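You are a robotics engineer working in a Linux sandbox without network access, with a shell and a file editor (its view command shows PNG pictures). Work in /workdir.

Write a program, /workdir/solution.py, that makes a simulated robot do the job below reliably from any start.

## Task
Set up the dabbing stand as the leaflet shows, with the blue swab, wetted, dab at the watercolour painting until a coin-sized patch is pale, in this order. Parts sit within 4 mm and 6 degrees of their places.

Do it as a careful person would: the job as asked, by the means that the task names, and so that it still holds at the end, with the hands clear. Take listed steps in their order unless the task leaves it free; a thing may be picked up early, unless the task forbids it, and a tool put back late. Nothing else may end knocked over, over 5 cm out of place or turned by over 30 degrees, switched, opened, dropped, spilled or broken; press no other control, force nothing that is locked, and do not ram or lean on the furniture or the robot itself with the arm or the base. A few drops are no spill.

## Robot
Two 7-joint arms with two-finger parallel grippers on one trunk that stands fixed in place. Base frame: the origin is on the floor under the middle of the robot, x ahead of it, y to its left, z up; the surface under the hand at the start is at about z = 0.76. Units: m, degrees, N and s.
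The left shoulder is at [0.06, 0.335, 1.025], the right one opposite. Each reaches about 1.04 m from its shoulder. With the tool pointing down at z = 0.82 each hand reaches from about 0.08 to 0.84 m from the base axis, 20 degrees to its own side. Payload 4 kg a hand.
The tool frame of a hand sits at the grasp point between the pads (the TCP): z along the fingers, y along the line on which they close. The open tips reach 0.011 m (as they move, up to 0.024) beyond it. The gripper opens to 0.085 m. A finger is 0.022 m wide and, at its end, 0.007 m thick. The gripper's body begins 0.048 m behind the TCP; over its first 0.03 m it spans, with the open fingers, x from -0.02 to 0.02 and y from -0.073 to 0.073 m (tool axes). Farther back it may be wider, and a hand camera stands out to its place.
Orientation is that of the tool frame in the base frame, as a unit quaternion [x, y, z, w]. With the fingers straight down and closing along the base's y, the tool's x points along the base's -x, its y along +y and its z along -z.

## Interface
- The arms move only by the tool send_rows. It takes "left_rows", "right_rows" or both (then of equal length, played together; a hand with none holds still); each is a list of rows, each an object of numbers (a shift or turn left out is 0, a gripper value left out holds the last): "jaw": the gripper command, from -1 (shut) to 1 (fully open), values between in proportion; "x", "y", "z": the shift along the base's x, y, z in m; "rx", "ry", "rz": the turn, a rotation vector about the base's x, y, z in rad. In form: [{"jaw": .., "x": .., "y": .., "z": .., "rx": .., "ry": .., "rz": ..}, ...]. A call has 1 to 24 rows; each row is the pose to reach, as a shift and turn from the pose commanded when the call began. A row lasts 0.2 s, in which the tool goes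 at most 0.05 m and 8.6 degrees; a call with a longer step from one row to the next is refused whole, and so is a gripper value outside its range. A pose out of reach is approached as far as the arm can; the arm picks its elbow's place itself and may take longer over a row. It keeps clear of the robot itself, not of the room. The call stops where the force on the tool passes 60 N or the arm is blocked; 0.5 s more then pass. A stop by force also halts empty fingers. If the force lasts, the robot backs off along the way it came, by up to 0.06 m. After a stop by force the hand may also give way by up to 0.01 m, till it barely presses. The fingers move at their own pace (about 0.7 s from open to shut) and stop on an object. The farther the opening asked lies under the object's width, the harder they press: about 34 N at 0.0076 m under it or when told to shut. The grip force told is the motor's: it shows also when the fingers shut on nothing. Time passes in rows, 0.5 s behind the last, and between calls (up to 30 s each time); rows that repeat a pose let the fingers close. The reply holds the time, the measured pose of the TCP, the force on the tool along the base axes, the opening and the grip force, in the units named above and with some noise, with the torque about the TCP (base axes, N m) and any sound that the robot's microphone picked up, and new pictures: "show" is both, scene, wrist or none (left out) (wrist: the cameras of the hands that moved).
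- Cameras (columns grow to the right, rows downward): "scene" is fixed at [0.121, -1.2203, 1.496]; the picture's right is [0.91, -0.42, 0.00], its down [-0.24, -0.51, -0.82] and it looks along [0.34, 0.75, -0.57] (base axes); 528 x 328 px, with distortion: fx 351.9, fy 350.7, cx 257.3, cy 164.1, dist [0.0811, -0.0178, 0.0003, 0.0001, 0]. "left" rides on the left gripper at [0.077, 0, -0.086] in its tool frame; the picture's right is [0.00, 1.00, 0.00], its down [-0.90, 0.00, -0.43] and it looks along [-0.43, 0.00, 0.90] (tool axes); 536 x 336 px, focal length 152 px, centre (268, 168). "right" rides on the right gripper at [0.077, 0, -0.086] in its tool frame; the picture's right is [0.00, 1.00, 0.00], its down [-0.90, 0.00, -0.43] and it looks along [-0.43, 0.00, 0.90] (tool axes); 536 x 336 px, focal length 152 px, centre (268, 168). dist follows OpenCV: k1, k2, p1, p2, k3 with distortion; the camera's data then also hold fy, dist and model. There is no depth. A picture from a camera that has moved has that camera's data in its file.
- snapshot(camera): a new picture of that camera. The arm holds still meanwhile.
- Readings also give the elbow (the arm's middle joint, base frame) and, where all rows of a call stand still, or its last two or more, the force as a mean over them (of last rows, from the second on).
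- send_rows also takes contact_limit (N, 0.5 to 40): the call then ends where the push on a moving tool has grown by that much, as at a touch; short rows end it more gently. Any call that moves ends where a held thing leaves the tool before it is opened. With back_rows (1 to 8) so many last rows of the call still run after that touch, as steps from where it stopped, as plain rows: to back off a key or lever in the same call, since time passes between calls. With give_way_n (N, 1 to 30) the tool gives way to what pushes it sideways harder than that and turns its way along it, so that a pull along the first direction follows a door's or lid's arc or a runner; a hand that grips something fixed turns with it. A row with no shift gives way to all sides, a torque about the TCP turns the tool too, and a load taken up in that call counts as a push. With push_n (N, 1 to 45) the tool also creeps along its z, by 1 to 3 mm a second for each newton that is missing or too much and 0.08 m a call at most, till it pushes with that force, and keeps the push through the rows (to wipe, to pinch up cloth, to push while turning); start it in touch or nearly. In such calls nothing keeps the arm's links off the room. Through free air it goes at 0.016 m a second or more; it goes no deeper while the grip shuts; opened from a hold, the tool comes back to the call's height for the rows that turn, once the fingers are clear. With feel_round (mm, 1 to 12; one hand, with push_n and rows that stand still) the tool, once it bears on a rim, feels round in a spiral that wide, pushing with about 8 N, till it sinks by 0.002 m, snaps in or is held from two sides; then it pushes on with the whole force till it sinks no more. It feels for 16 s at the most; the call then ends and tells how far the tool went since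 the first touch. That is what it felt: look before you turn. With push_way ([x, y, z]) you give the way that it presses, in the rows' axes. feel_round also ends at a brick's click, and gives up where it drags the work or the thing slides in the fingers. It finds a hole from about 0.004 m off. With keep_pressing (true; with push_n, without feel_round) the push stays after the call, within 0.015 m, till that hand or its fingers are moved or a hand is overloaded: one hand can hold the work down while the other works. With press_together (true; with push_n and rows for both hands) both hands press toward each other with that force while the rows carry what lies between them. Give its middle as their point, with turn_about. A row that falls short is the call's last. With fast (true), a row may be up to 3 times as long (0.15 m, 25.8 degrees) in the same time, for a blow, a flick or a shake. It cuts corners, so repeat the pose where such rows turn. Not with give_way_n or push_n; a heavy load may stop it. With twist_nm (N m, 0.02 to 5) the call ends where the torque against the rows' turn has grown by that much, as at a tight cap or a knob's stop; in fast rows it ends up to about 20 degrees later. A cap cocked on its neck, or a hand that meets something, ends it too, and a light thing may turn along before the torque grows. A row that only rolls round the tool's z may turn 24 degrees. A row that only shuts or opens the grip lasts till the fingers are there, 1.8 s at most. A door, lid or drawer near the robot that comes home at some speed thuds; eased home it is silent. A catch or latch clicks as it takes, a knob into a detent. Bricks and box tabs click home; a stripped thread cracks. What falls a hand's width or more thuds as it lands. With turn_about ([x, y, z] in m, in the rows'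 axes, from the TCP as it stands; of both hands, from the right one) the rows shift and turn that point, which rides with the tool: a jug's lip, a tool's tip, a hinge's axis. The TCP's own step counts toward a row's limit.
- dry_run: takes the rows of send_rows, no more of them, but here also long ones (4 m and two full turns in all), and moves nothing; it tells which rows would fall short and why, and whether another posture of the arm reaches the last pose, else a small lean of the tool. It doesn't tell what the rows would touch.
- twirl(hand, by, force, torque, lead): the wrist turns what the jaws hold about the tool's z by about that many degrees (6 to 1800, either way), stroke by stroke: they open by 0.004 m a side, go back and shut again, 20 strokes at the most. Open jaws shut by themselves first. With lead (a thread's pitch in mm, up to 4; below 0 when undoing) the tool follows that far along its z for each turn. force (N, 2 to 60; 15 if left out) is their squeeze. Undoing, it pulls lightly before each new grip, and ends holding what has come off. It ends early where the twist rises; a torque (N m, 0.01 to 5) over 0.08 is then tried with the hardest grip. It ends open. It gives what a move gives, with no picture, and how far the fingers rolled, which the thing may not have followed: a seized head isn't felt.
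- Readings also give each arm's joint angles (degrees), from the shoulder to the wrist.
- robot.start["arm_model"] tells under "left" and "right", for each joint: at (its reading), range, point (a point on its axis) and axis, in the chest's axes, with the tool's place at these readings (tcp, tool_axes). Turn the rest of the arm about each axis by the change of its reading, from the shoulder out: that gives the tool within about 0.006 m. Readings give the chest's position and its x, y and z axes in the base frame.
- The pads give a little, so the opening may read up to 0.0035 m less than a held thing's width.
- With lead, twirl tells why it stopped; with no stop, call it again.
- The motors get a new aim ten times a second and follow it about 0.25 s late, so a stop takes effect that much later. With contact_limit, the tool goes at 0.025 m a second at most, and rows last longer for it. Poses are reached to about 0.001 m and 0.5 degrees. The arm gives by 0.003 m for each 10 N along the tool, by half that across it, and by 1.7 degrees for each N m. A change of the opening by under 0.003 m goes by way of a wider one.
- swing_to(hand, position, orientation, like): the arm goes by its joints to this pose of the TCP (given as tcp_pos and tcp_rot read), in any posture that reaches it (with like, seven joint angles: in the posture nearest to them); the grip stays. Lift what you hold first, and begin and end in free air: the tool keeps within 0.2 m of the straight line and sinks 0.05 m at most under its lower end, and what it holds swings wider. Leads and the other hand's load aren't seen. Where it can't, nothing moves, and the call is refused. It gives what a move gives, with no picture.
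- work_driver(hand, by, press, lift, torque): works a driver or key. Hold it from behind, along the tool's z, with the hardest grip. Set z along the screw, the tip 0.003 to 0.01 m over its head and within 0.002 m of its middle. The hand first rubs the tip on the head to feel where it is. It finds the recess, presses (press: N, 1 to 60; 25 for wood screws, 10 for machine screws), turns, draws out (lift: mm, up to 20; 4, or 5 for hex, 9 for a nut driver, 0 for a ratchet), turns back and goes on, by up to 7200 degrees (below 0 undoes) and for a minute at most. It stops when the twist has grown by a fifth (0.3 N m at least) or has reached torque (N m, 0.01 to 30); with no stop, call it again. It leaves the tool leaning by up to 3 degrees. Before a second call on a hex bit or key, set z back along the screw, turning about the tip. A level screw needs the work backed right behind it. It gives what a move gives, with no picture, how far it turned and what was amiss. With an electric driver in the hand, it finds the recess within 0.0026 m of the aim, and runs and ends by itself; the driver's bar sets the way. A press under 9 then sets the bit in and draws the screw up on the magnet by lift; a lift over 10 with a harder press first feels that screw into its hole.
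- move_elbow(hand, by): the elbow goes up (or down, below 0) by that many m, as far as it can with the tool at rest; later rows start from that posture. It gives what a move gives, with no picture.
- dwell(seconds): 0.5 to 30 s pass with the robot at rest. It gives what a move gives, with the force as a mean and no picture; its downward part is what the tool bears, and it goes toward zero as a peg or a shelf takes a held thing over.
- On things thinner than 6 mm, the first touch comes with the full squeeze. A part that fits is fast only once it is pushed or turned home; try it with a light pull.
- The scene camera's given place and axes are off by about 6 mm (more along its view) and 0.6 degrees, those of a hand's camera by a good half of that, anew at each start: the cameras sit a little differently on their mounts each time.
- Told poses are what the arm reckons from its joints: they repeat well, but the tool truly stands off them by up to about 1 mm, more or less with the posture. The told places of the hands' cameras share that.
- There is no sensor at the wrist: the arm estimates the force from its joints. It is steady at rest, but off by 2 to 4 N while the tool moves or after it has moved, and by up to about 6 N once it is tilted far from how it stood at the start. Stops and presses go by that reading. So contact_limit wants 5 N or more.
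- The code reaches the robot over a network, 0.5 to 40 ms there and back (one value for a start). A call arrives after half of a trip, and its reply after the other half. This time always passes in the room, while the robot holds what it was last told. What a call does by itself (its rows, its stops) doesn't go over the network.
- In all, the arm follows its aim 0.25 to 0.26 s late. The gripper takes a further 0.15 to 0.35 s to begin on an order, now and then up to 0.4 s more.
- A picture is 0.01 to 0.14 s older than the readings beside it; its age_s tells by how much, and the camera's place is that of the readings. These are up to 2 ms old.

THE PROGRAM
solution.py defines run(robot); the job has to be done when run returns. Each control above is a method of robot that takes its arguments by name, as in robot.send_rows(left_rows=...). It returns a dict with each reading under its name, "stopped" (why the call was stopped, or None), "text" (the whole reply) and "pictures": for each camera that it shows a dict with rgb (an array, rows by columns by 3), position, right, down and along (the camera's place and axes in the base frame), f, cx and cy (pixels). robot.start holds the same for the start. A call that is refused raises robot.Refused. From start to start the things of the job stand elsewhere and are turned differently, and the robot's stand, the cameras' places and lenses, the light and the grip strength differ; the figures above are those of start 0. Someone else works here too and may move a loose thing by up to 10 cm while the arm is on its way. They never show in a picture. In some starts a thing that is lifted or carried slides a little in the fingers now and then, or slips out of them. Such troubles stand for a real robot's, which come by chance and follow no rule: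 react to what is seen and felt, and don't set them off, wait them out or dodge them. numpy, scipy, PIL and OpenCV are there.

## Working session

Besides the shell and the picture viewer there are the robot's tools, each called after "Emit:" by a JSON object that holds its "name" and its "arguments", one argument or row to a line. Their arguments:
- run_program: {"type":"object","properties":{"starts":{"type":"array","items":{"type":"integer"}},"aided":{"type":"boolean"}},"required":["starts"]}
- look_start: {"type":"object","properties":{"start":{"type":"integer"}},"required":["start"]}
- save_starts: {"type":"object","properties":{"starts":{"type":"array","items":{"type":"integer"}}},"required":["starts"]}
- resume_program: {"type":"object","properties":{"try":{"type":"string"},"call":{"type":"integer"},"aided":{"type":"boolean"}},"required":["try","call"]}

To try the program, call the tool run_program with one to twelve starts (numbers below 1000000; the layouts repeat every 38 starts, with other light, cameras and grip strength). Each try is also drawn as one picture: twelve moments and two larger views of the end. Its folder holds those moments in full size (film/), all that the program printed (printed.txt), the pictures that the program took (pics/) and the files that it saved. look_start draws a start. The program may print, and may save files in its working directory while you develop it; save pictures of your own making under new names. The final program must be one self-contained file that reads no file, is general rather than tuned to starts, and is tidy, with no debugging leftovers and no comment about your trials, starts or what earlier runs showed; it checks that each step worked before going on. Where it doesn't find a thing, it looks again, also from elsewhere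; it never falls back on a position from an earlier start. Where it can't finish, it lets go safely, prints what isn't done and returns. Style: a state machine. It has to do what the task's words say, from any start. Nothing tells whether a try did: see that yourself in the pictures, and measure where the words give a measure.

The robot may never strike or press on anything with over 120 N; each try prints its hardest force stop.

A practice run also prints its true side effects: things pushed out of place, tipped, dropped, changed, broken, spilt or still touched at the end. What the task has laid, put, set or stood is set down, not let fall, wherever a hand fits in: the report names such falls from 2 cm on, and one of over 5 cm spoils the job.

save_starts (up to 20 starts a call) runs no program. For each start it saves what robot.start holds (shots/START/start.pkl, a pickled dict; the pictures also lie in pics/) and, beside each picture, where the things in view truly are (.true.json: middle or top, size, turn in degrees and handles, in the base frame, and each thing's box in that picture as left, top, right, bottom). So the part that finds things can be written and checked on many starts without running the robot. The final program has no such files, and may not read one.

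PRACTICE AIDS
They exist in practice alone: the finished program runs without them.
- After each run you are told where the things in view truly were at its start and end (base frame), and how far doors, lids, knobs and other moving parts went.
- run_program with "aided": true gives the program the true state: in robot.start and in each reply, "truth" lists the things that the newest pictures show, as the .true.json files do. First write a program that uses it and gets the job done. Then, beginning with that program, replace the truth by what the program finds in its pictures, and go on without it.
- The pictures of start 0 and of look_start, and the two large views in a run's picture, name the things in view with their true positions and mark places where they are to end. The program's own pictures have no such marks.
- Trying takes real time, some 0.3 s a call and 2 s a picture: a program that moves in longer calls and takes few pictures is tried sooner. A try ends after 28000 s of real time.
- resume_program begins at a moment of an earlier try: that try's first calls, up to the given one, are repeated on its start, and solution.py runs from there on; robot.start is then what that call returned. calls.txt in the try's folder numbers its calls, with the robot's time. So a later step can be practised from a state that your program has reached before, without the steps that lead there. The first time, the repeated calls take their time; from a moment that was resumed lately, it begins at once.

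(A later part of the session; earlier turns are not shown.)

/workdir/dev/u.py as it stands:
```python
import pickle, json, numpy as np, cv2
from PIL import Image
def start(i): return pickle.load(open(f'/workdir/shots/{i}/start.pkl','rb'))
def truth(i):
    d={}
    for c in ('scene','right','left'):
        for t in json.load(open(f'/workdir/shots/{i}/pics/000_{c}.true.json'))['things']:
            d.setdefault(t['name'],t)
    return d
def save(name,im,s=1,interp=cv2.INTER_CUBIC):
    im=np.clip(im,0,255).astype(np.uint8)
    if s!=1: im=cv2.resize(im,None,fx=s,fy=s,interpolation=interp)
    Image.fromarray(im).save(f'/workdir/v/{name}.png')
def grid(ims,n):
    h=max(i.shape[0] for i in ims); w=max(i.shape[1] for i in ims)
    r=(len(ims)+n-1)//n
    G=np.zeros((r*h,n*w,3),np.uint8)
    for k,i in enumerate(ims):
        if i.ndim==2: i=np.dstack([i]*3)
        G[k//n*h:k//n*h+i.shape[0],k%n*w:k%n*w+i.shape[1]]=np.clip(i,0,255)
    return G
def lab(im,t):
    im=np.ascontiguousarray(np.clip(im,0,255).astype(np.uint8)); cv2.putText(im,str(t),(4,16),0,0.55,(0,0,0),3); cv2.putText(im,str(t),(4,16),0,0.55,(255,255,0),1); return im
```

View /workdir/v/a.png

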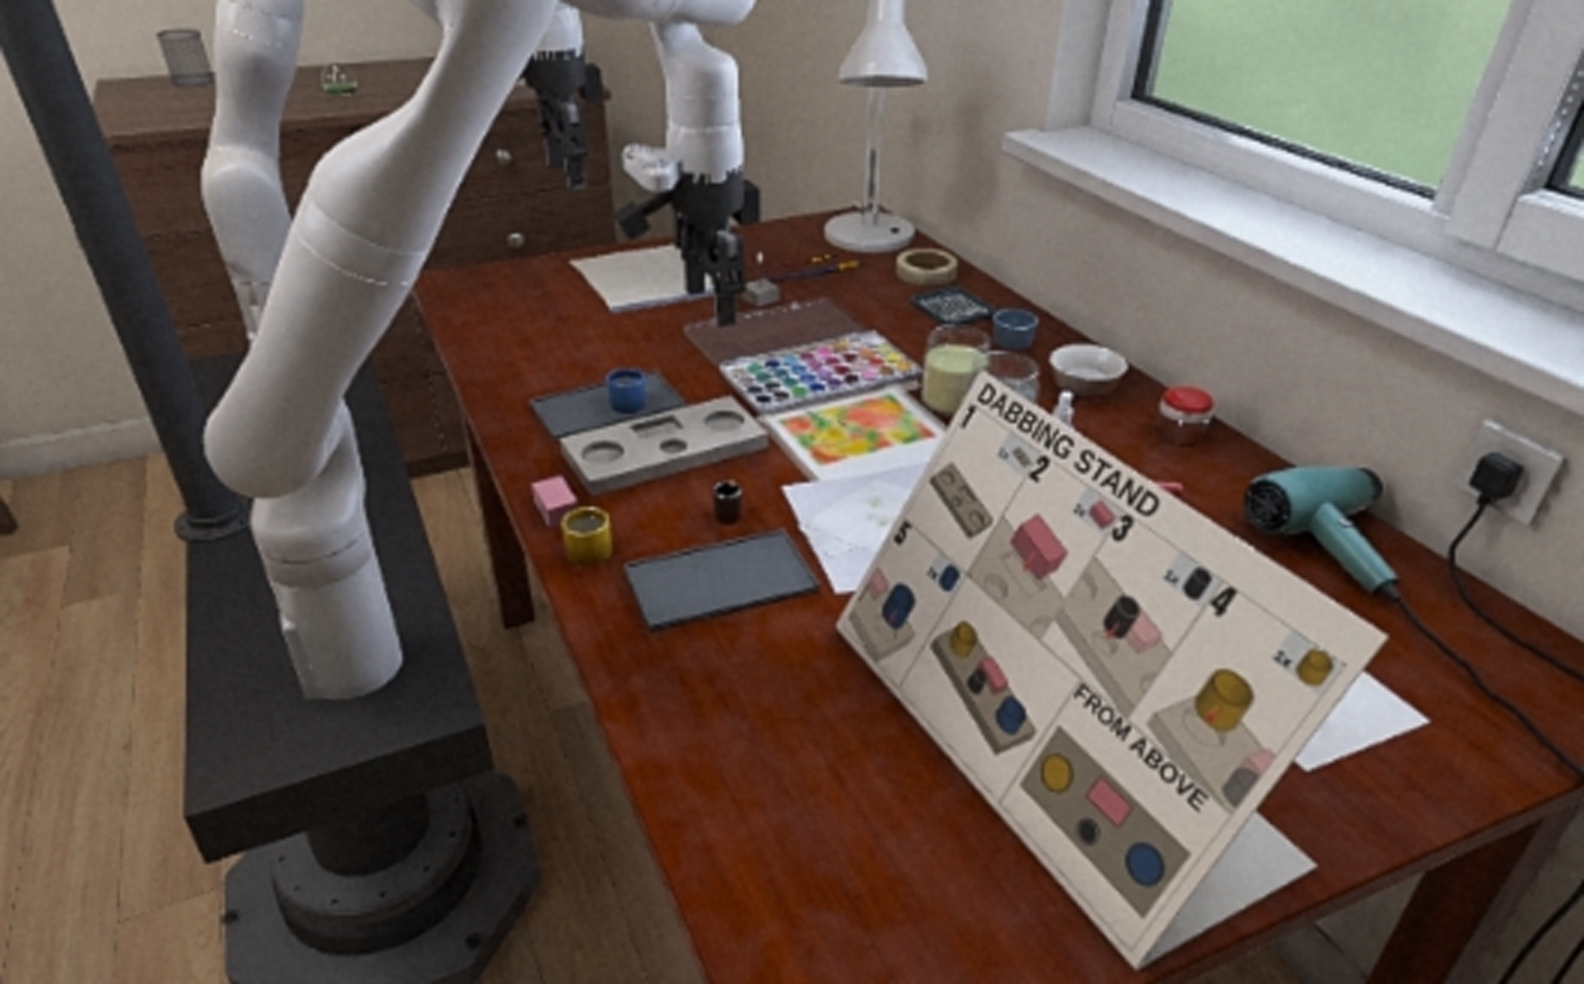

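View /workdir/v/b.png

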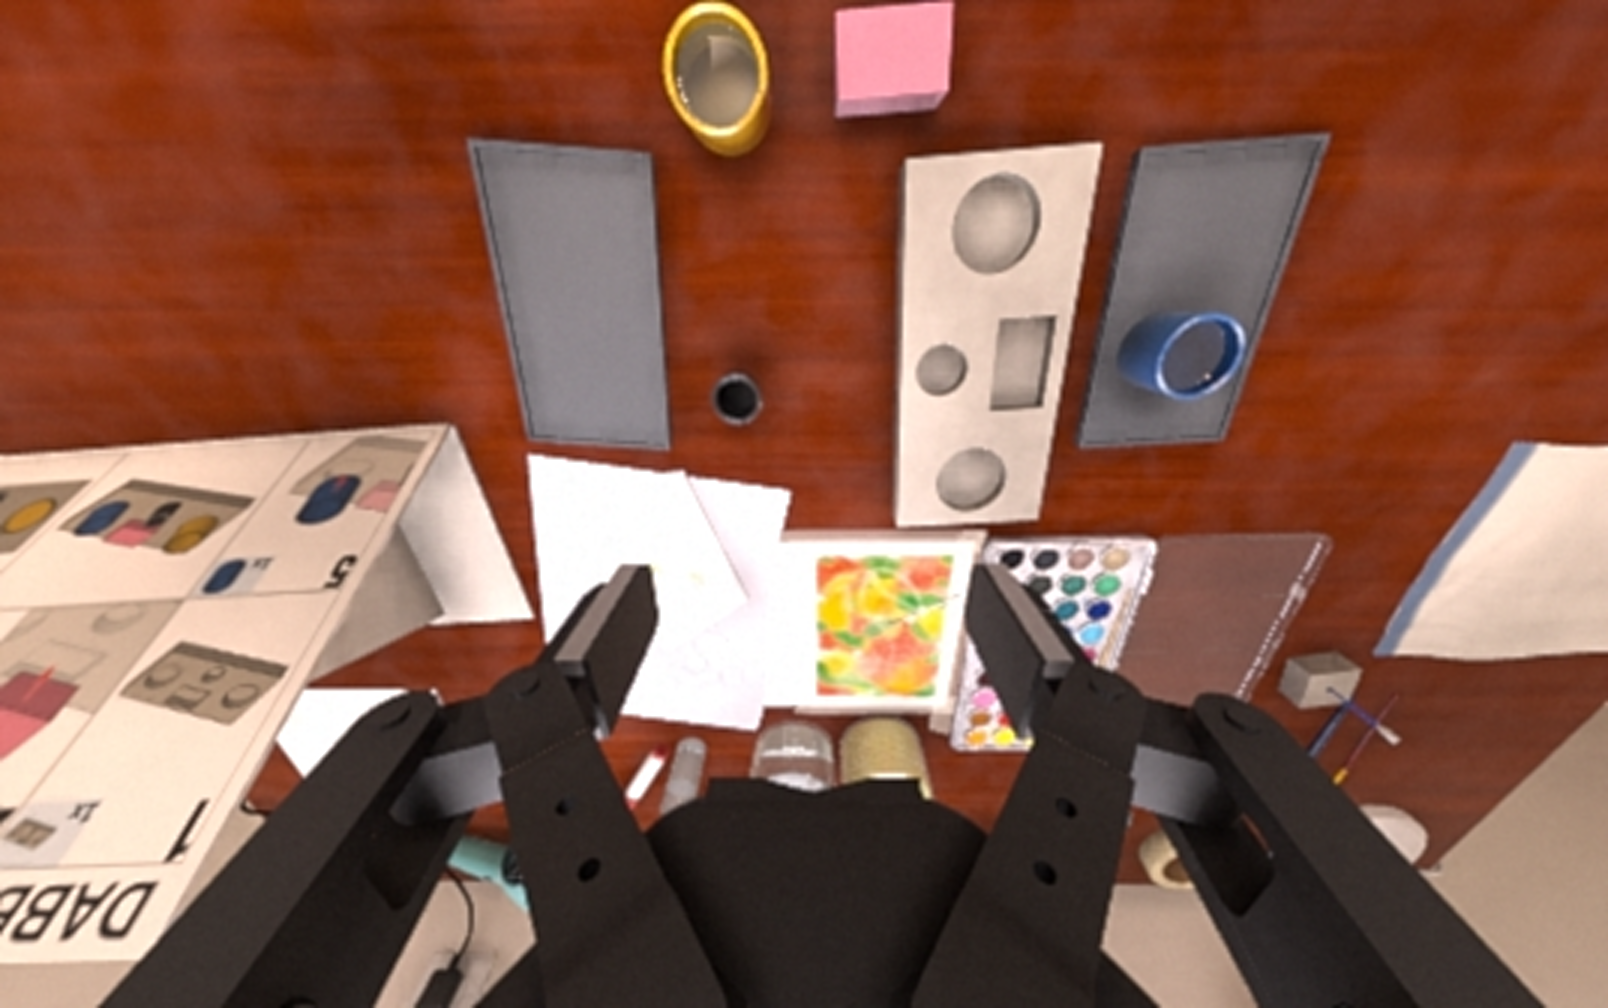

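View /workdir/v/c.png

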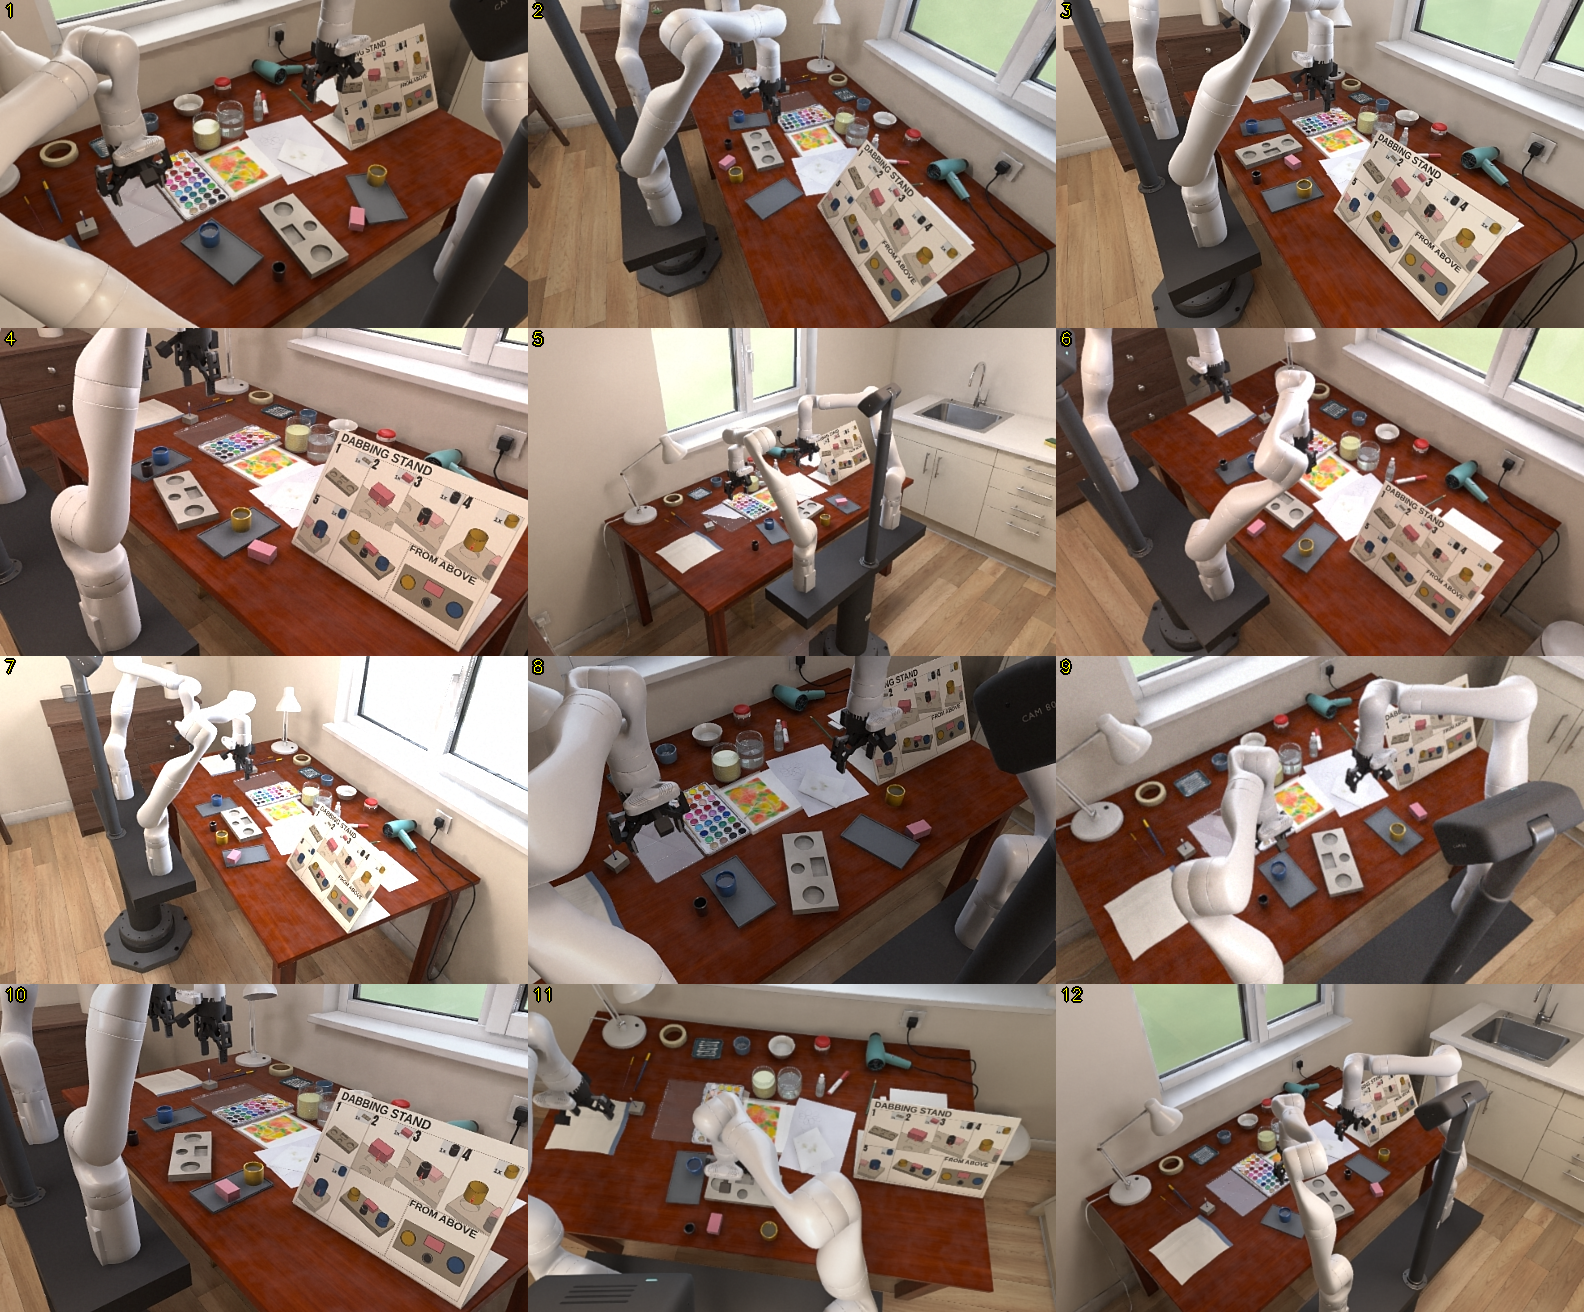

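```bash
cd /workdir/dev; python3 -c "
from u import *
save('c',grid([lab(start(i)['pictures']['scene']['rgb'],i) for i in range(13,25)],3))
save('d',grid([lab(start(i)['pictures']['scene']['rgb'],i) for i in range(25,38)],3))
names=set()
for i in range(38):
    T=truth(i); names|=set(T); s=start(i)
    o=f'{i:2d} '
    for n in ['stone dabbing stand','pink blotting block','black swab pot','yellow rinse cup','blue water cup','blue swab']:
        t=T.get(n)
        o+= ('%.3f %6.3f %.3f %4d | '%(*t['centre'][:2],t['foot_top_z'][0],t['yaw'])) if t else ' '*23+' | '
    print(o)
print(names)
for n in names:
    print(n,{tuple(truth(i).get(n,{}).get('size',[])) for i in range(38)})
"
```

```text
 0 0.473 -0.099 0.760    4 | 0.309 -0.175 0.760   93 | 0.491 -0.270 0.760  -53 | 0.322 -0.268 0.760  142 | 0.464  0.027 0.766  136 | 0.780  0.289 0.766  -79 | 
 1 0.357 -0.095 0.760   -5 | 0.308 -0.247 0.760  -47 | 0.291  0.029 0.760   70 | 0.387 -0.401 0.766  -97 | 0.476  0.110 0.766  -77 | 0.692  0.352 0.766  -96 | 
 2 0.479 -0.144 0.760  -92 | 0.318 -0.174 0.760   32 | 0.352 -0.071 0.760  139 | 0.329 -0.267 0.760  143 | 0.452  0.106 0.766 -122 | 0.770  0.286 0.766 -114 | 
 3 0.380 -0.044 0.760 -178 | 0.425 -0.161 0.760   99 | 0.268 -0.188 0.760   44 | 0.381 -0.333 0.766  -33 | 0.381  0.141 0.766 -131 | 0.711  0.333 0.766 -104 | 
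 4 0.405 -0.059 0.760 -106 | 0.411 -0.375 0.760  -72 | 0.398  0.127 0.766 -145 | 0.443 -0.261 0.766  131 | 0.472  0.170 0.766   52 |                         | 
 5 0.422 -0.049 0.760  -85 | 0.340 -0.279 0.766 -121 | 0.380  0.329 0.760 -107 | 0.284 -0.076 0.760 -135 | 0.459  0.163 0.766 -106 | 0.681  0.382 0.766 -104 | 
 6 0.430 -0.210 0.760  -86 | 0.289 -0.239 0.760    7 | 0.387  0.104 0.766  159 | 0.357 -0.436 0.766  -61 | 0.489  0.034 0.766  129 | 0.715  0.240 0.766  -95 | 
 7 0.480 -0.223 0.760  -92 | 0.346 -0.441 0.766   39 | 0.349 -0.197 0.760   51 | 0.352 -0.296 0.760   32 | 0.448 -0.003 0.766  -35 |                         | 
 8 0.418 -0.109 0.760  150 | 0.348 -0.444 0.760   79 | 0.479  0.171 0.760  -24 | 0.481 -0.487 0.760  175 | 0.496  0.091 0.766 -169 | 0.738  0.281 0.766  -72 | 
 9 0.431 -0.099 0.760  -23 | 0.417 -0.468 0.760   -9 | 0.448  0.182 0.760  151 | 0.387 -0.334 0.766   41 | 0.508  0.083 0.766  -95 | 0.776  0.283 0.766  -82 | 
10 0.364 -0.107 0.760 -121 | 0.342 -0.332 0.766   92 | 0.263  0.079 0.760   88 | 0.432 -0.319 0.766  -33 | 0.410  0.161 0.766   -5 | 0.697  0.352 0.766  -79 | 
11 0.424  0.011 0.760  -90 | 0.289  0.080 0.760  178 | 0.258  0.150 0.760  -66 | 0.286 -0.097 0.760  -70 | 0.470  0.187 0.766  -27 | 0.680  0.461 0.766  -90 | 
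12 0.431 -0.046 0.760  -16 | 0.309 -0.230 0.760  153 | 0.455 -0.206 0.760   84 | 0.420 -0.426 0.760  141 | 0.483  0.160 0.766  -18 |                         | 
13 0.487 -0.102 0.760  -90 | 0.373 -0.200 0.760 -115 | 0.373  0.058 0.760   45 | 0.359 -0.087 0.760  -21 | 0.478  0.142 0.766  -36 |                         | 
14 0.389 -0.090 0.760  -87 | 0.270 -0.184 0.760  101 | 0.258 -0.103 0.760  -52 | 0.368 -0.522 0.760  -97 | 0.410  0.165 0.766  153 | 0.682  0.343 0.766  -71 | 
15 0.471 -0.054 0.760  -87 | 0.333 -0.063 0.760  -40 | 0.342  0.123 0.760   49 | 0.311 -0.189 0.760 -112 | 0.525  0.167 0.766 -171 |                         | 
16 0.433 -0.113 0.760  -78 | 0.390 -0.451 0.760  -85 | 0.401  0.078 0.766   40 | 0.295 -0.195 0.760  -71 | 0.457  0.121 0.766  -81 |                         | 
17 0.416 -0.049 0.760  151 | 0.465 -0.273 0.766  -89 | 0.488  0.302 0.760  178 | 0.297 -0.257 0.760   37 | 0.513  0.159 0.766  -80 | 0.738  0.403 0.766  -83 | 
18 0.388 -0.085 0.760  -14 | 0.281 -0.224 0.760 -173 | 0.267  0.032 0.760    3 | 0.387 -0.321 0.766  -28 | 0.423  0.150 0.766  -87 | 0.681  0.331 0.766  -73 | 
19 0.428  0.001 0.760  -81 | 0.277 -0.041 0.760   12 | 0.298  0.079 0.760 -106 | 0.349 -0.236 0.766  -85 | 0.464  0.218 0.766   95 | 0.706  0.451 0.766  -86 | 
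20 0.425 -0.061 0.760  -99 | 0.301 -0.018 0.760   75 | 0.371  0.223 0.760  178 | 0.399 -0.405 0.760  -38 | 0.468  0.215 0.766 -107 |                         | 
21 0.462 -0.186 0.760  101 | 0.293 -0.371 0.760    5 | 0.323 -0.296 0.760  -81 | 0.503 -0.403 0.766 -111 | 0.515  0.054 0.766 -133 | 0.748  0.256 0.766 -102 | 
22 0.429 -0.053 0.760 -100 | 0.410 -0.307 0.766 -107 | 0.389  0.320 0.760  128 | 0.308 -0.162 0.760 -175 | 0.416  0.138 0.766  -56 |                         | 
23 0.425 -0.048 0.760  -94 | 0.286 -0.089 0.760  -22 | 0.272  0.022 0.760 -144 | 0.307 -0.171 0.760  111 | 0.401  0.175 0.766  -39 | 0.711  0.409 0.766  -83 | 
24 0.411 -0.169 0.760   16 | 0.317 -0.313 0.760  155 | 0.330  0.119 0.760   37 | 0.333 -0.453 0.766  -30 | 0.397  0.023 0.766  150 |                         | 
25 0.428 -0.208 0.760  -95 | 0.275 -0.239 0.760  150 | 0.438  0.160 0.760   45 | 0.299 -0.411 0.766   49 | 0.400  0.042 0.766  -69 | 0.706  0.251 0.766  -82 | 
26 0.355  0.006 0.760  120 | 0.319 -0.229 0.766   88 | 0.447  0.387 0.760  -55 | 0.420 -0.223 0.766  -98 | 0.430  0.224 0.766 -155 | 0.696  0.437 0.766  -88 | 
27 0.476 -0.195 0.760  -80 | 0.338 -0.300 0.760  171 | 0.333  0.113 0.760  -11 | 0.305 -0.052 0.760  116 | 0.504  0.034 0.766   16 |                         | 
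28 0.487 -0.160 0.760  -95 | 0.362 -0.026 0.760  147 | 0.412  0.061 0.766 -169 | 0.346 -0.253 0.760  -90 | 0.519  0.107 0.766  -80 |                         | 
29 0.374 -0.019 0.760    3 | 0.329 -0.211 0.760  -35 | 0.405  0.263 0.760 -159 | 0.362 -0.130 0.760  164 | 0.460  0.124 0.766  151 | 0.724  0.342 0.766  -97 | 
30 0.440 -0.159 0.760 -105 | 0.445 -0.397 0.766   11 | 0.308 -0.206 0.760 -125 | 0.314 -0.387 0.759   67 | 0.510  0.073 0.766 -142 |                         | 
31 0.380 -0.035 0.760  169 | 0.349 -0.188 0.760  105 | 0.455  0.215 0.760  163 | 0.412 -0.498 0.760   96 | 0.472  0.135 0.766 -102 |                         | 
32 0.411 -0.096 0.760  120 | 0.294 -0.341 0.760   -1 | 0.413  0.271 0.760   19 | 0.398 -0.418 0.760 -116 | 0.443  0.159 0.766  -14 |                         | 
33 0.405 -0.092 0.760  176 | 0.390 -0.211 0.760  -79 | 0.313  0.049 0.760   -8 | 0.435 -0.424 0.760   98 | 0.499  0.094 0.766 -117 | 0.735  0.348 0.766  -96 | 
34 0.462 -0.103 0.760  -80 | 0.500 -0.339 0.766 -118 | 0.339 -0.085 0.760 -139 | 0.339 -0.223 0.760  167 | 0.458  0.151 0.766    5 | 0.776  0.336 0.766  -86 | 
35 0.465 -0.040 0.760    6 | 0.386 -0.282 0.766  -27 | 0.344  0.107 0.760  -33 | 0.412 -0.166 0.760   83 | 0.487  0.167 0.766  131 | 0.762  0.404 0.766  -97 | 
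36 0.456 -0.108 0.760  -98 | 0.400 -0.507 0.760    7 | 0.307 -0.134 0.760   88 | 0.495 -0.454 0.760   -8 | 0.476  0.145 0.766 -179 | 0.736  0.352 0.766 -120 | 
37 0.430 -0.154 0.760    8 | 0.355 -0.463 0.760   -9 | 0.435  0.191 0.760   59 | 0.408 -0.281 0.760  -99 | 0.512  0.083 0.766  -83 | 0.747  0.288 0.766 -112 | 
{'folded paper towel', 'left strip of masking tape', 'right strip of masking tape', 'painting rag', 'faceted jar of clean water', 'yellow rinse cup', 'dabbing stand leaflet', 'watercolour painting', 'paint box lid', 'round brush no. 6', 'small water mister', 'watercolour paint box', 'blue cup board', "mister's pump head", 'used cotton swab', 'bottom strip of masking tape', 'dimpled rinse jar', 'black swab pot', 'stone dabbing stand', 'yellow cup board', 'stone swab holder', 'blue water cup', 'pencil sketch of a flower', 'blue swab', 'pink blotting block'}
folded paper towel {()}
left strip of masking tape {()}
right strip of masking tape {()}
painting rag {()}
faceted jar of clean water {(), (0.094, 0.092, 0.1)}
yellow rinse cup {(0.052, 0.052, 0.044)}
dabbing stand leaflet {(0.42, 0.193, 0.265), ()}
watercolour painting {()}
paint box lid {()}
round brush no. 6 {(), (0.18, 0.006, 0.006)}
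small water mister {(), (0.032, 0.032, 0.101)}
watercolour paint box {(), (0.148, 0.264, 0.013)}
blue cup board {(0.11, 0.19, 0.01)}
mister's pump head {()}
used cotton swab {(0.074, 0.005, 0.005), ()}
bottom strip of masking tape {()}
dimpled rinse jar {(), (0.089, 0.087, 0.1)}
black swab pot {(0.034, 0.034, 0.04)}
stone dabbing stand {(0.244, 0.112, 0.024)}
yellow cup board {(), (0.11, 0.19, 0.01)}
stone swab holder {(), (0.044, 0.044, 0.024)}
blue water cup {(0.052, 0.052, 0.044)}
pencil sketch of a flower {()}
blue swab {(), (0.005, 0.005, 0.074)}
pink blotting block {(0.06, 0.036, 0.028)}
```

View /workdir/v/c.png

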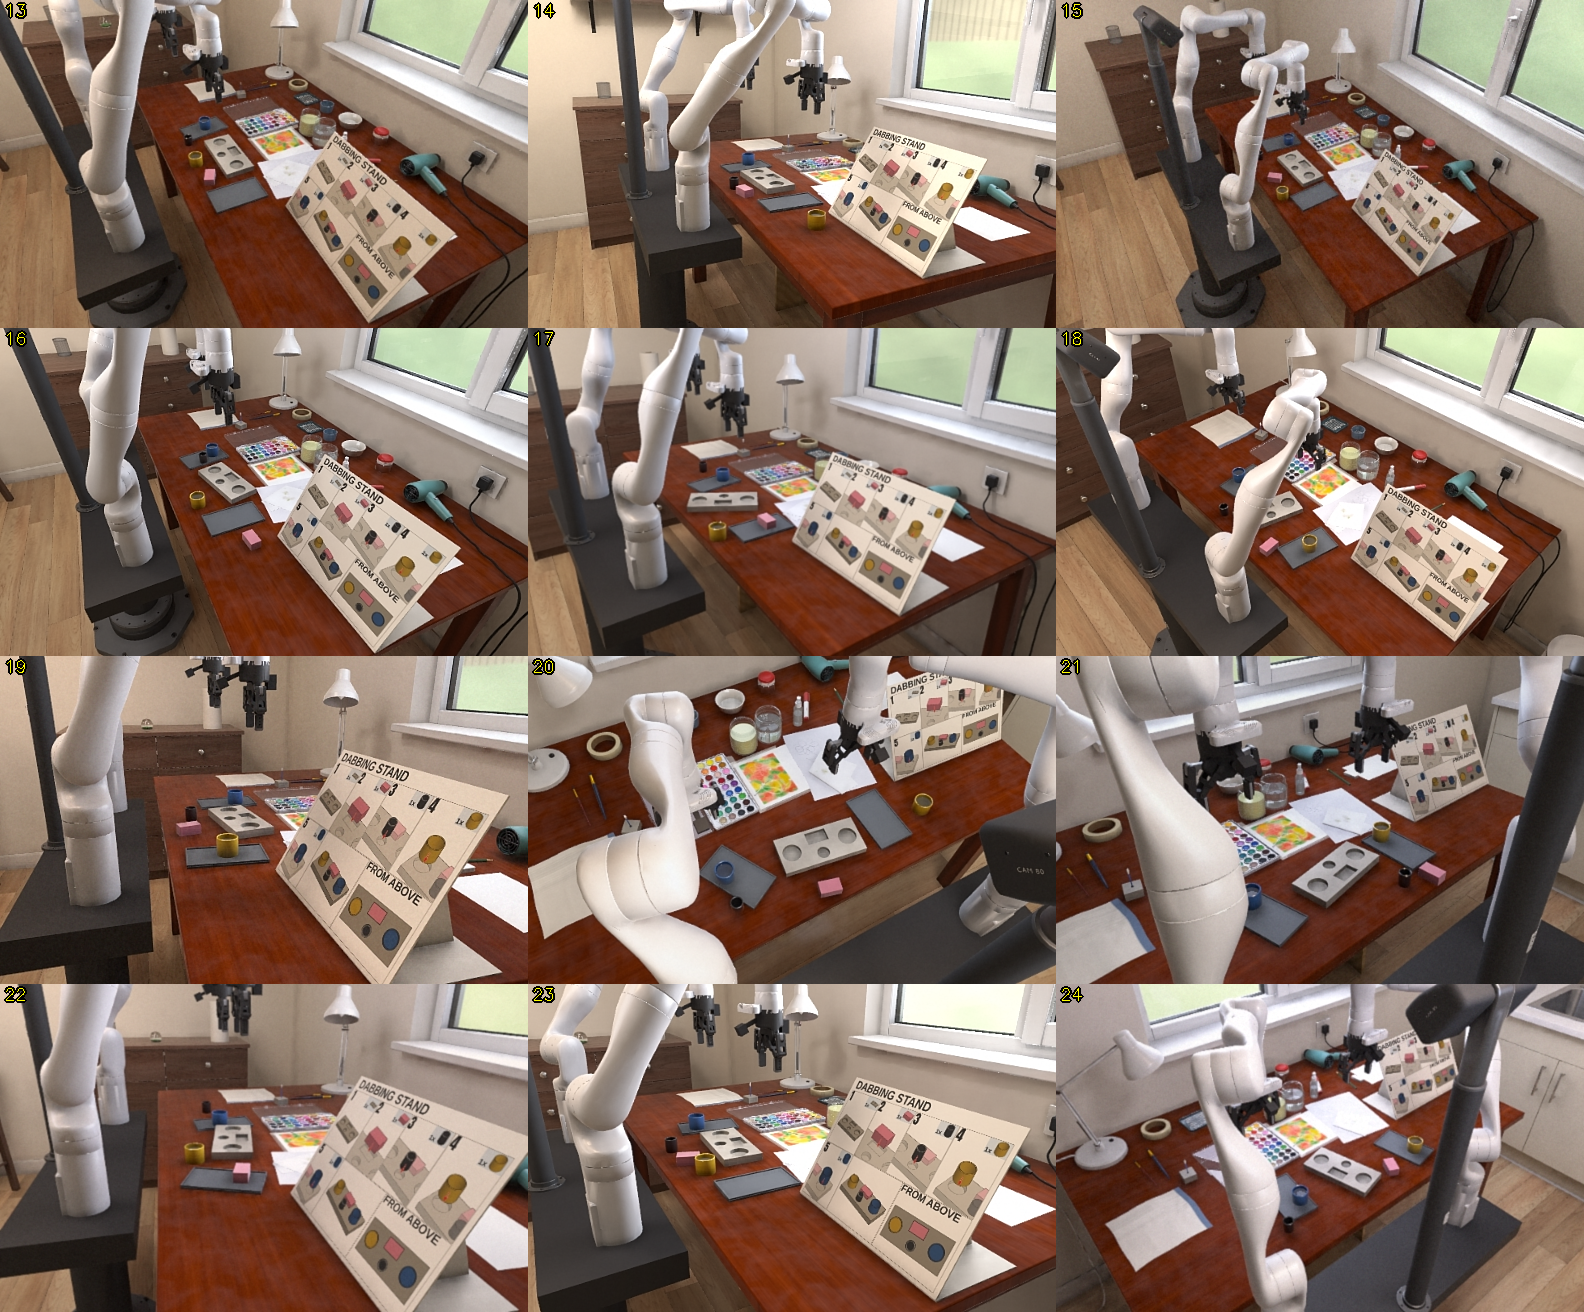

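View /workdir/v/d.png

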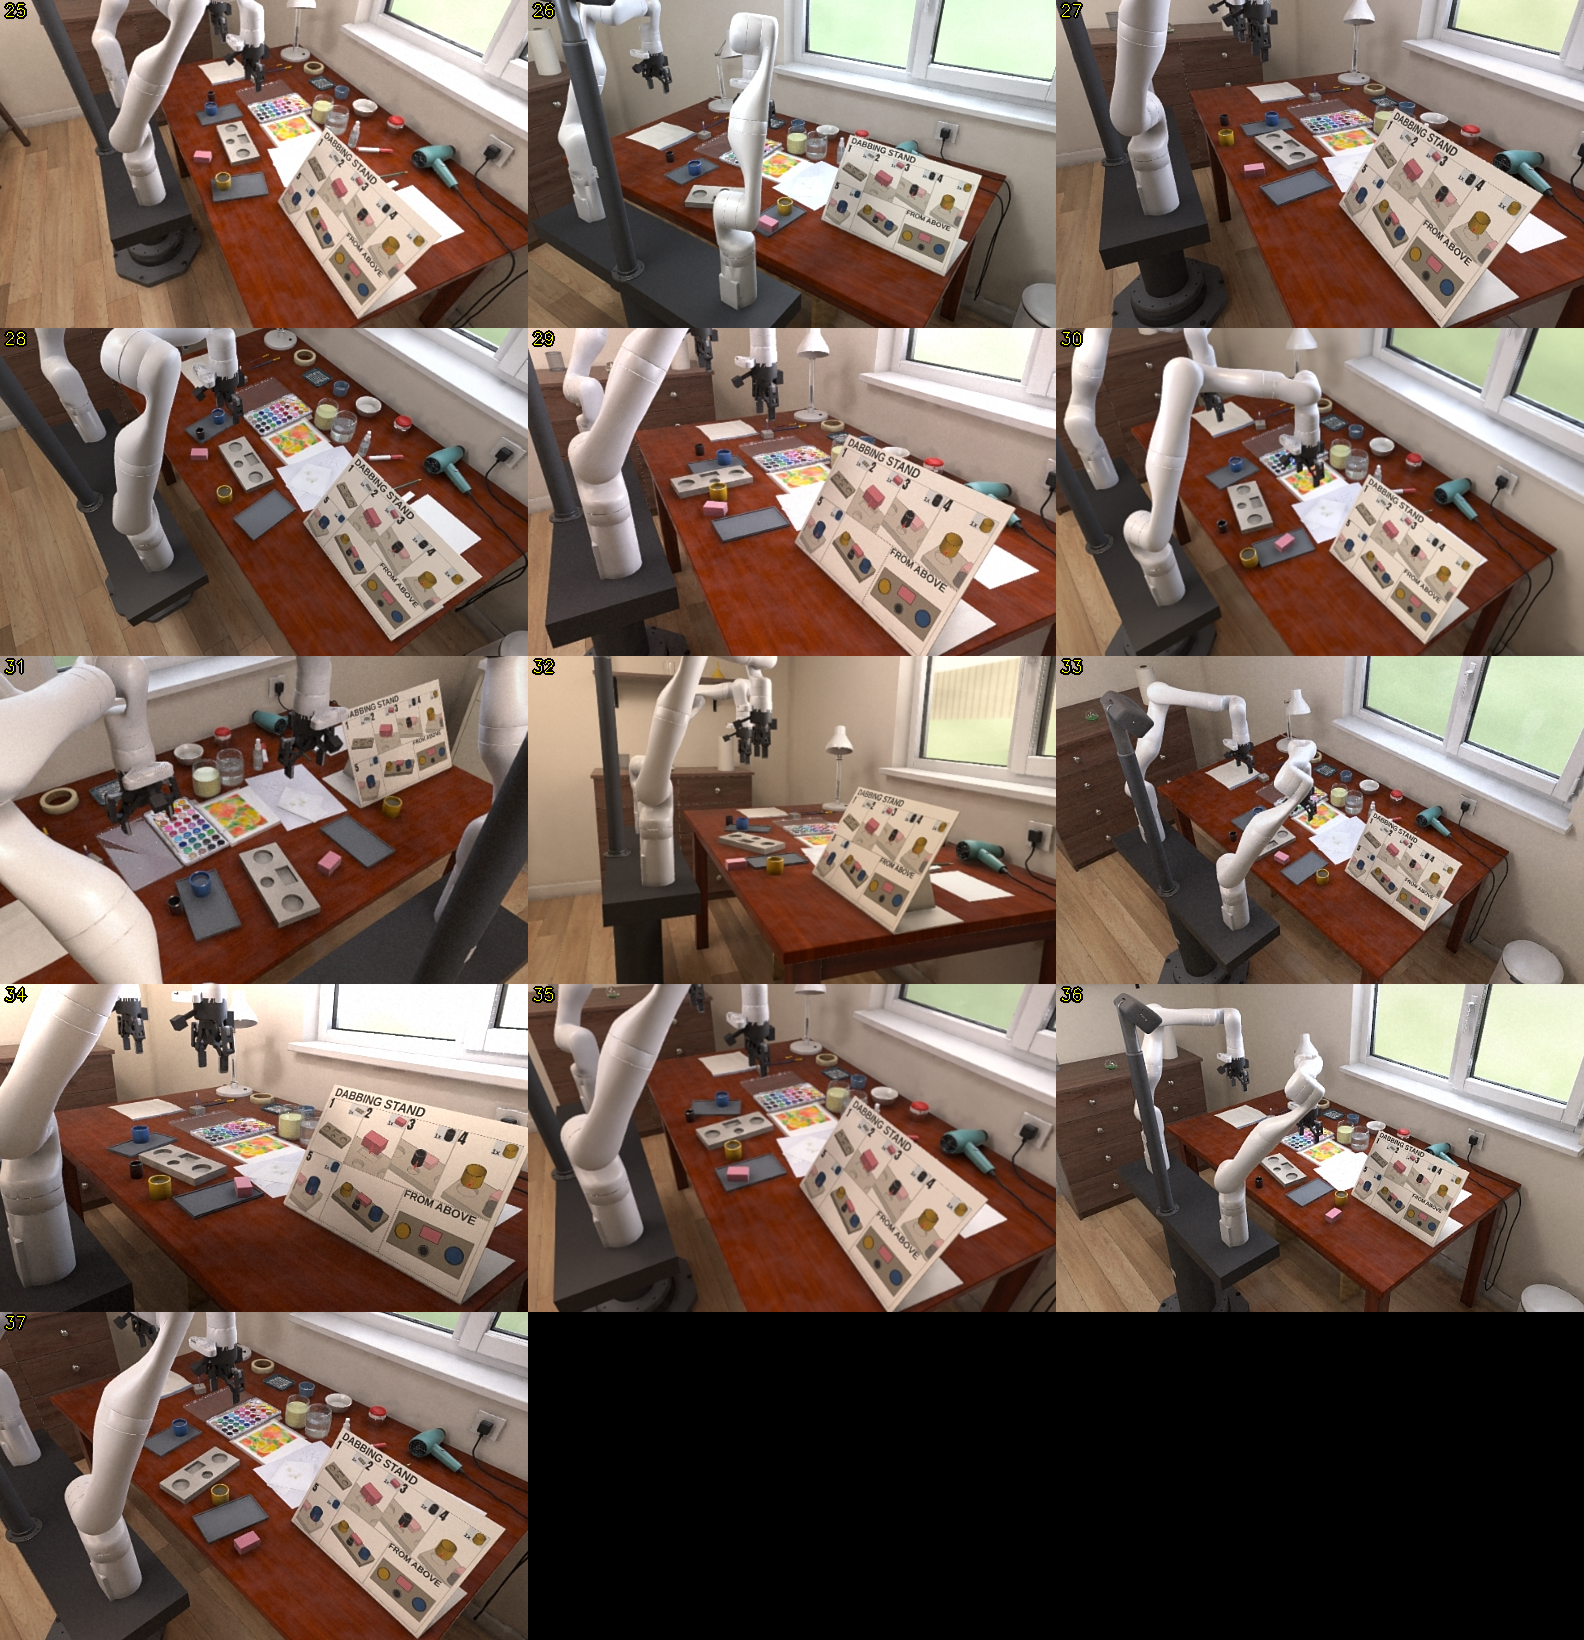

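```bash
cd /workdir/dev; python3 -c "
from u import *
save('c',grid([lab(start(i)['pictures'][c]['rgb'],i) for i in (1,4,5,7,11,13) for c in ('right','left')],3))
for i in range(38):
    T=truth(i); s=start(i)
    o=f'{i:2d} '
    for n in ['watercolour painting','stone swab holder','blue swab','dabbing stand leaflet','used cotton swab','faceted jar of clean water']:
        t=T.get(n)
        o+= ('%.3f %6.3f %4d|'%(*t['centre'][:2],t.get('yaw',0))) if t and 'centre' in t else ' '*17+'|'
    p=s['pictures']['left']; q=s['pictures']['right']
    print(o,s['left_tcp_pos'],s['right_tcp_pos'],p['f'],q['f'],p['rgb'].shape[:2],'dist' in p)
for i in (1,5,11):
  T=truth(i)
  for n in ['watercolour painting','stone swab holder','blue swab','dabbing stand leaflet','faceted jar of clean water','dimpled rinse jar']:
    print(T.get(n))
"
```

```text
 0 0.729 -0.222    0|                 |0.780  0.289  -79|                 |0.699 -0.111  -62|                 | [0.4397, 0.1335, 1.065] [0.4969, -0.2203, 1.0188] 151.5 151.5 (336, 536) False
 1 0.679 -0.172    0|0.692  0.352  -96|0.692  0.352  -96|                 |                 |                 | [0.4818, 0.2515, 1.027] [0.483, -0.2496, 1.08] 151.5 151.5 (336, 536) False
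 2 0.729 -0.222    0|0.770  0.286 -114|0.770  0.286 -114|                 |                 |                 | [0.497, 0.2189, 1.0244] [0.4791, -0.2554, 1.0221] 151.5 151.5 (336, 536) False
 3 0.679 -0.172    0|                 |0.711  0.333 -104|                 |0.649 -0.061  -62|0.842 -0.187  -78| [0.4271, 0.1702, 1.1083] [0.4848, -0.2476, 1.0505] 151.5 151.5 (336, 536) False
 4 0.729 -0.122    0|0.733  0.383  -77|                 |                 |0.699 -0.011  -62|                 | [0.5157, 0.3252, 1.0045] [0.4474, -0.1076, 1.0993] 151.5 151.5 (336, 536) False
 5 0.679 -0.122    0|0.681  0.382 -104|0.681  0.382 -104|                 |0.649 -0.011  -62|                 | [0.5114, 0.308, 1.0047] [0.4516, -0.0863, 1.0624] 151.5 151.5 (336, 536) False
 6 0.679 -0.272    0|0.715  0.240  -95|0.715  0.240  -95|                 |                 |                 | [0.4436, 0.1203, 1.0997] [0.4491, -0.3059, 1.052] 151.5 151.5 (336, 536) False
 7 0.729 -0.272    0|                 |                 |                 |                 |                 | [0.3734, 0.0446, 1.04] [0.4654, -0.2806, 1.0765] 151.5 151.5 (336, 536) False
 8 0.729 -0.222    0|0.738  0.281  -72|0.738  0.281  -72|                 |0.699 -0.111  -62|                 | [0.4997, 0.2134, 1.0494] [0.4656, -0.2796, 1.0243] 151.5 151.5 (336, 536) False
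 9 0.729 -0.222    0|                 |0.776  0.283  -82|                 |                 |                 | [0.4362, 0.1449, 1.0704] [0.4855, -0.2443, 1.0215] 151.5 151.5 (336, 536) False
10 0.679 -0.172    0|                 |0.697  0.352  -79|                 |0.649 -0.061  -62|                 | [0.4335, 0.1544, 1.0669] [0.439, -0.1368, 1.0613] 151.5 151.5 (336, 536) False
11 0.679 -0.072    0|0.680  0.461  -90|0.680  0.461  -90|                 |0.649  0.039  -62|                 | [0.4738, 0.4107, 1.0738] [0.376, 0.0003, 1.01] 151.5 151.5 (336, 536) False
12 0.729 -0.172    0|                 |                 |                 |                 |                 | [0.4305, 0.1616, 1.073] [0.4319, -0.1573, 1.0733] 151.5 151.5 (336, 536) False
13 0.729 -0.172    0|                 |                 |                 |                 |                 | [0.404, 0.2204, 1.1043] [0.4448, -0.1173, 1.0571] 151.5 151.5 (336, 536) False
14 0.679 -0.172    0|0.682  0.343  -71|0.682  0.343  -71|                 |0.649 -0.061  -62|                 | [0.4151, 0.1983, 1.0947] [0.4813, -0.2518, 1.0591] 151.5 151.5 (336, 536) False
15 0.729 -0.122    0|0.752  0.410  -78|                 |                 |                 |                 | [0.4801, 0.3814, 1.0525] [0.455, -0.0668, 1.0656] 151.5 151.5 (336, 536) False
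16 0.679 -0.172    0|0.685  0.336  -73|                 |                 |0.649 -0.061  -62|                 | [0.5013, 0.21, 1.0195] [0.4042, -0.2199, 1.0904] 151.5 151.5 (336, 536) False
17 0.729 -0.122    0|0.738  0.403  -83|0.738  0.403  -83|                 |                 |                 | [0.5, 0.3785, 1.0928] [0.4524, -0.0824, 1.0397] 151.5 151.5 (336, 536) False
18 0.679 -0.172    0|0.681  0.331  -73|0.681  0.331  -73|                 |0.649 -0.061  -62|                 | [0.4916, 0.2304, 1.0522] [0.5125, -0.1804, 1.0127] 151.5 151.5 (336, 536) False
19 0.679 -0.072    0|0.706  0.451  -86|0.706  0.451  -86|                 |                 |                 | [0.4229, 0.3419, 1.0905] [0.4488, -0.0994, 1.0591] 151.5 151.5 (336, 536) False
20 0.729 -0.122    0|0.737  0.392 -121|                 |                 |0.699 -0.011  -62|                 | [0.483, 0.2502, 1.0505] [0.4417, -0.1266, 1.0892] 151.5 151.5 (336, 536) False
21 0.729 -0.272    0|                 |0.748  0.256 -102|                 |0.699 -0.161  -62|                 | [0.4436, 0.1207, 1.1133] [0.4586, -0.292, 1.064] 151.5 151.5 (336, 536) False
22 0.679 -0.122    0|0.703  0.393  -79|                 |                 |                 |                 | [0.4569, 0.2946, 1.0719] [0.4469, -0.1079, 1.0984] 151.5 151.5 (336, 536) False
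23 0.679 -0.122    0|                 |0.711  0.409  -83|                 |0.649 -0.011  -62|                 | [0.4799, 0.2559, 1.0352] [0.5322, -0.1098, 1.0131] 151.5 151.5 (336, 536) False
24 0.679 -0.272    0|0.726  0.246  -95|                 |                 |                 |                 | [0.4417, 0.1279, 1.0884] [0.4705, -0.2722, 1.0852] 151.5 151.5 (336, 536) False
25 0.679 -0.272    0|0.706  0.251  -82|0.706  0.251  -82|                 |0.649 -0.161  -62|                 | [0.5134, 0.1781, 1.0466] [0.4869, -0.2422, 1.0446] 151.5 151.5 (336, 536) False
26 0.679 -0.072    0|0.696  0.437  -88|0.696  0.437  -88|                 |0.649  0.039  -62|                 | [0.4888, 0.447, 1.0551] [0.4528, -0.0814, 1.0557] 151.5 151.5 (336, 536) False
27 0.729 -0.272    0|                 |                 |                 |                 |                 | [0.4336, 0.1537, 1.0838] [0.4055, -0.2163, 1.1057] 151.5 151.5 (336, 536) False
28 0.729 -0.222    0|0.739  0.292  -72|                 |                 |                 |                 | [0.4745, 0.2648, 1.0538] [0.4207, -0.1859, 1.0691] 151.5 151.5 (336, 536) False
29 0.679 -0.172    0|                 |0.724  0.342  -97|                 |0.649 -0.061  -62|                 | [0.4642, 0.2826, 1.0854] [0.5308, -0.116, 1.0057] 151.5 151.5 (336, 536) False
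30 0.729 -0.222    0|                 |                 |0.657 -0.709  -88|0.699 -0.111  -62|0.892 -0.237  -78| [0.4547, 0.0665, 1.0531] [0.5552, -0.3765, 1.0077] 151.5 151.5 (336, 536) False
31 0.679 -0.172    0|0.717  0.331  -70|                 |                 |0.649 -0.061  -62|                 | [0.4964, 0.2209, 1.0262] [0.4352, -0.1488, 1.0527] 151.5 151.5 (336, 536) False
32 0.729 -0.172    0|0.754  0.331  -79|                 |                 |                 |                 | [0.4814, 0.253, 1.0506] [0.4234, -0.1792, 1.109] 151.5 151.5 (336, 536) False
33 0.729 -0.172    0|0.735  0.348  -96|0.735  0.348  -96|                 |                 |                 | [0.5095, 0.1887, 1.0109] [0.4813, -0.2523, 1.0043] 151.5 151.5 (336, 536) False
34 0.729 -0.172    0|                 |0.776  0.336  -86|                 |0.699 -0.061  -62|                 | [0.494, 0.2274, 1.0462] [0.4894, -0.2369, 1.0623] 151.5 151.5 (336, 536) False
35 0.729 -0.122    0|                 |0.762  0.404  -97|                 |0.699 -0.011  -62|                 | [0.4653, 0.2804, 1.1114] [0.5352, -0.0955, 1.0131] 151.5 151.5 (336, 536) False
36 0.729 -0.172    0|                 |0.736  0.352 -120|0.655 -0.657  -91|                 |                 | [0.4298, 0.1628, 1.1076] [0.4596, -0.2897, 1.0187] 151.5 151.5 (336, 536) False
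37 0.729 -0.222    0|0.747  0.288 -112|0.747  0.288 -112|                 |0.699 -0.111  -62|                 | [0.5074, 0.1944, 1.0465] [0.5079, -0.1931, 1.049] 151.5 151.5 (336, 536) False
{'name': 'watercolour painting', 'centre': [0.679, -0.172, 0.761], 'corners': [[0.78, -0.32, 0.76], [0.78, -0.024, 0.76], [0.577, -0.024, 0.76], [0.577, -0.32, 0.76]], 'top_z': 0.763, 'own_corners': [[0.577, -0.024, 0.76], [0.577, -0.32, 0.76], [0.78, -0.32, 0.76], [0.78, -0.024, 0.76]], 'lies_open': 1.0, 'box': [198, 138, 281, 197]}
{'name': 'stone swab holder', 'centre': [0.692, 0.352, 0.772], 'size': [0.044, 0.044, 0.024], 'yaw': -96.0, 'tilt': 0, 'foot_top_z': [0.76, 0.784], 'box': [76, 217, 99, 240]}
{'name': 'blue swab', 'centre': [0.692, 0.352, 0.803], 'size': [0.005, 0.005, 0.074], 'yaw': -96.0, 'tilt': 0, 'foot_top_z': [0.766, 0.84], 'box': [80, 210, 87, 227]}
None
None
None
{'name': 'watercolour painting', 'centre': [0.679, -0.122, 0.761], 'corners': [[0.78, -0.27, 0.76], [0.78, 0.027, 0.76], [0.577, 0.027, 0.76], [0.577, -0.27, 0.76]], 'top_z': 0.763, 'own_corners': [[0.577, 0.027, 0.76], [0.577, -0.27, 0.76], [0.78, -0.27, 0.76], [0.78, 0.027, 0.76]], 'lies_open': 1.0, 'box': [222, 159, 249, 181]}
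{'name': 'stone swab holder', 'centre': [0.681, 0.382, 0.772], 'size': [0.044, 0.044, 0.024], 'yaw': -104.0, 'tilt': 0, 'foot_top_z': [0.76, 0.784], 'box': [176, 193, 187, 204]}
{'name': 'blue swab', 'centre': [0.681, 0.382, 0.803], 'size': [0.005, 0.005, 0.074], 'yaw': -104.0, 'tilt': 0, 'foot_top_z': [0.766, 0.84]}
None
None
None
{'name': 'watercolour painting', 'centre': [0.679, -0.072, 0.761], 'corners': [[0.78, -0.22, 0.76], [0.78, 0.076, 0.76], [0.577, 0.076, 0.76], [0.577, -0.22, 0.76]], 'top_z': 0.763, 'own_corners': [[0.577, 0.076, 0.76], [0.577, -0.22, 0.76], [0.78, -0.22, 0.76], [0.78, 0.076, 0.76]], 'lies_open': 1.0, 'box': [215, 116, 268, 169]}
{'name': 'stone swab holder', 'centre': [0.68, 0.461, 0.772], 'size': [0.044, 0.044, 0.024], 'yaw': -90.0, 'tilt': 0, 'foot_top_z': [0.76, 0.784], 'box': [100, 117, 117, 132]}
{'name': 'blue swab', 'centre': [0.68, 0.461, 0.803], 'size': [0.005, 0.005, 0.074], 'yaw': -90.0, 'tilt': 0, 'foot_top_z': [0.766, 0.84]}
None
None
None
```

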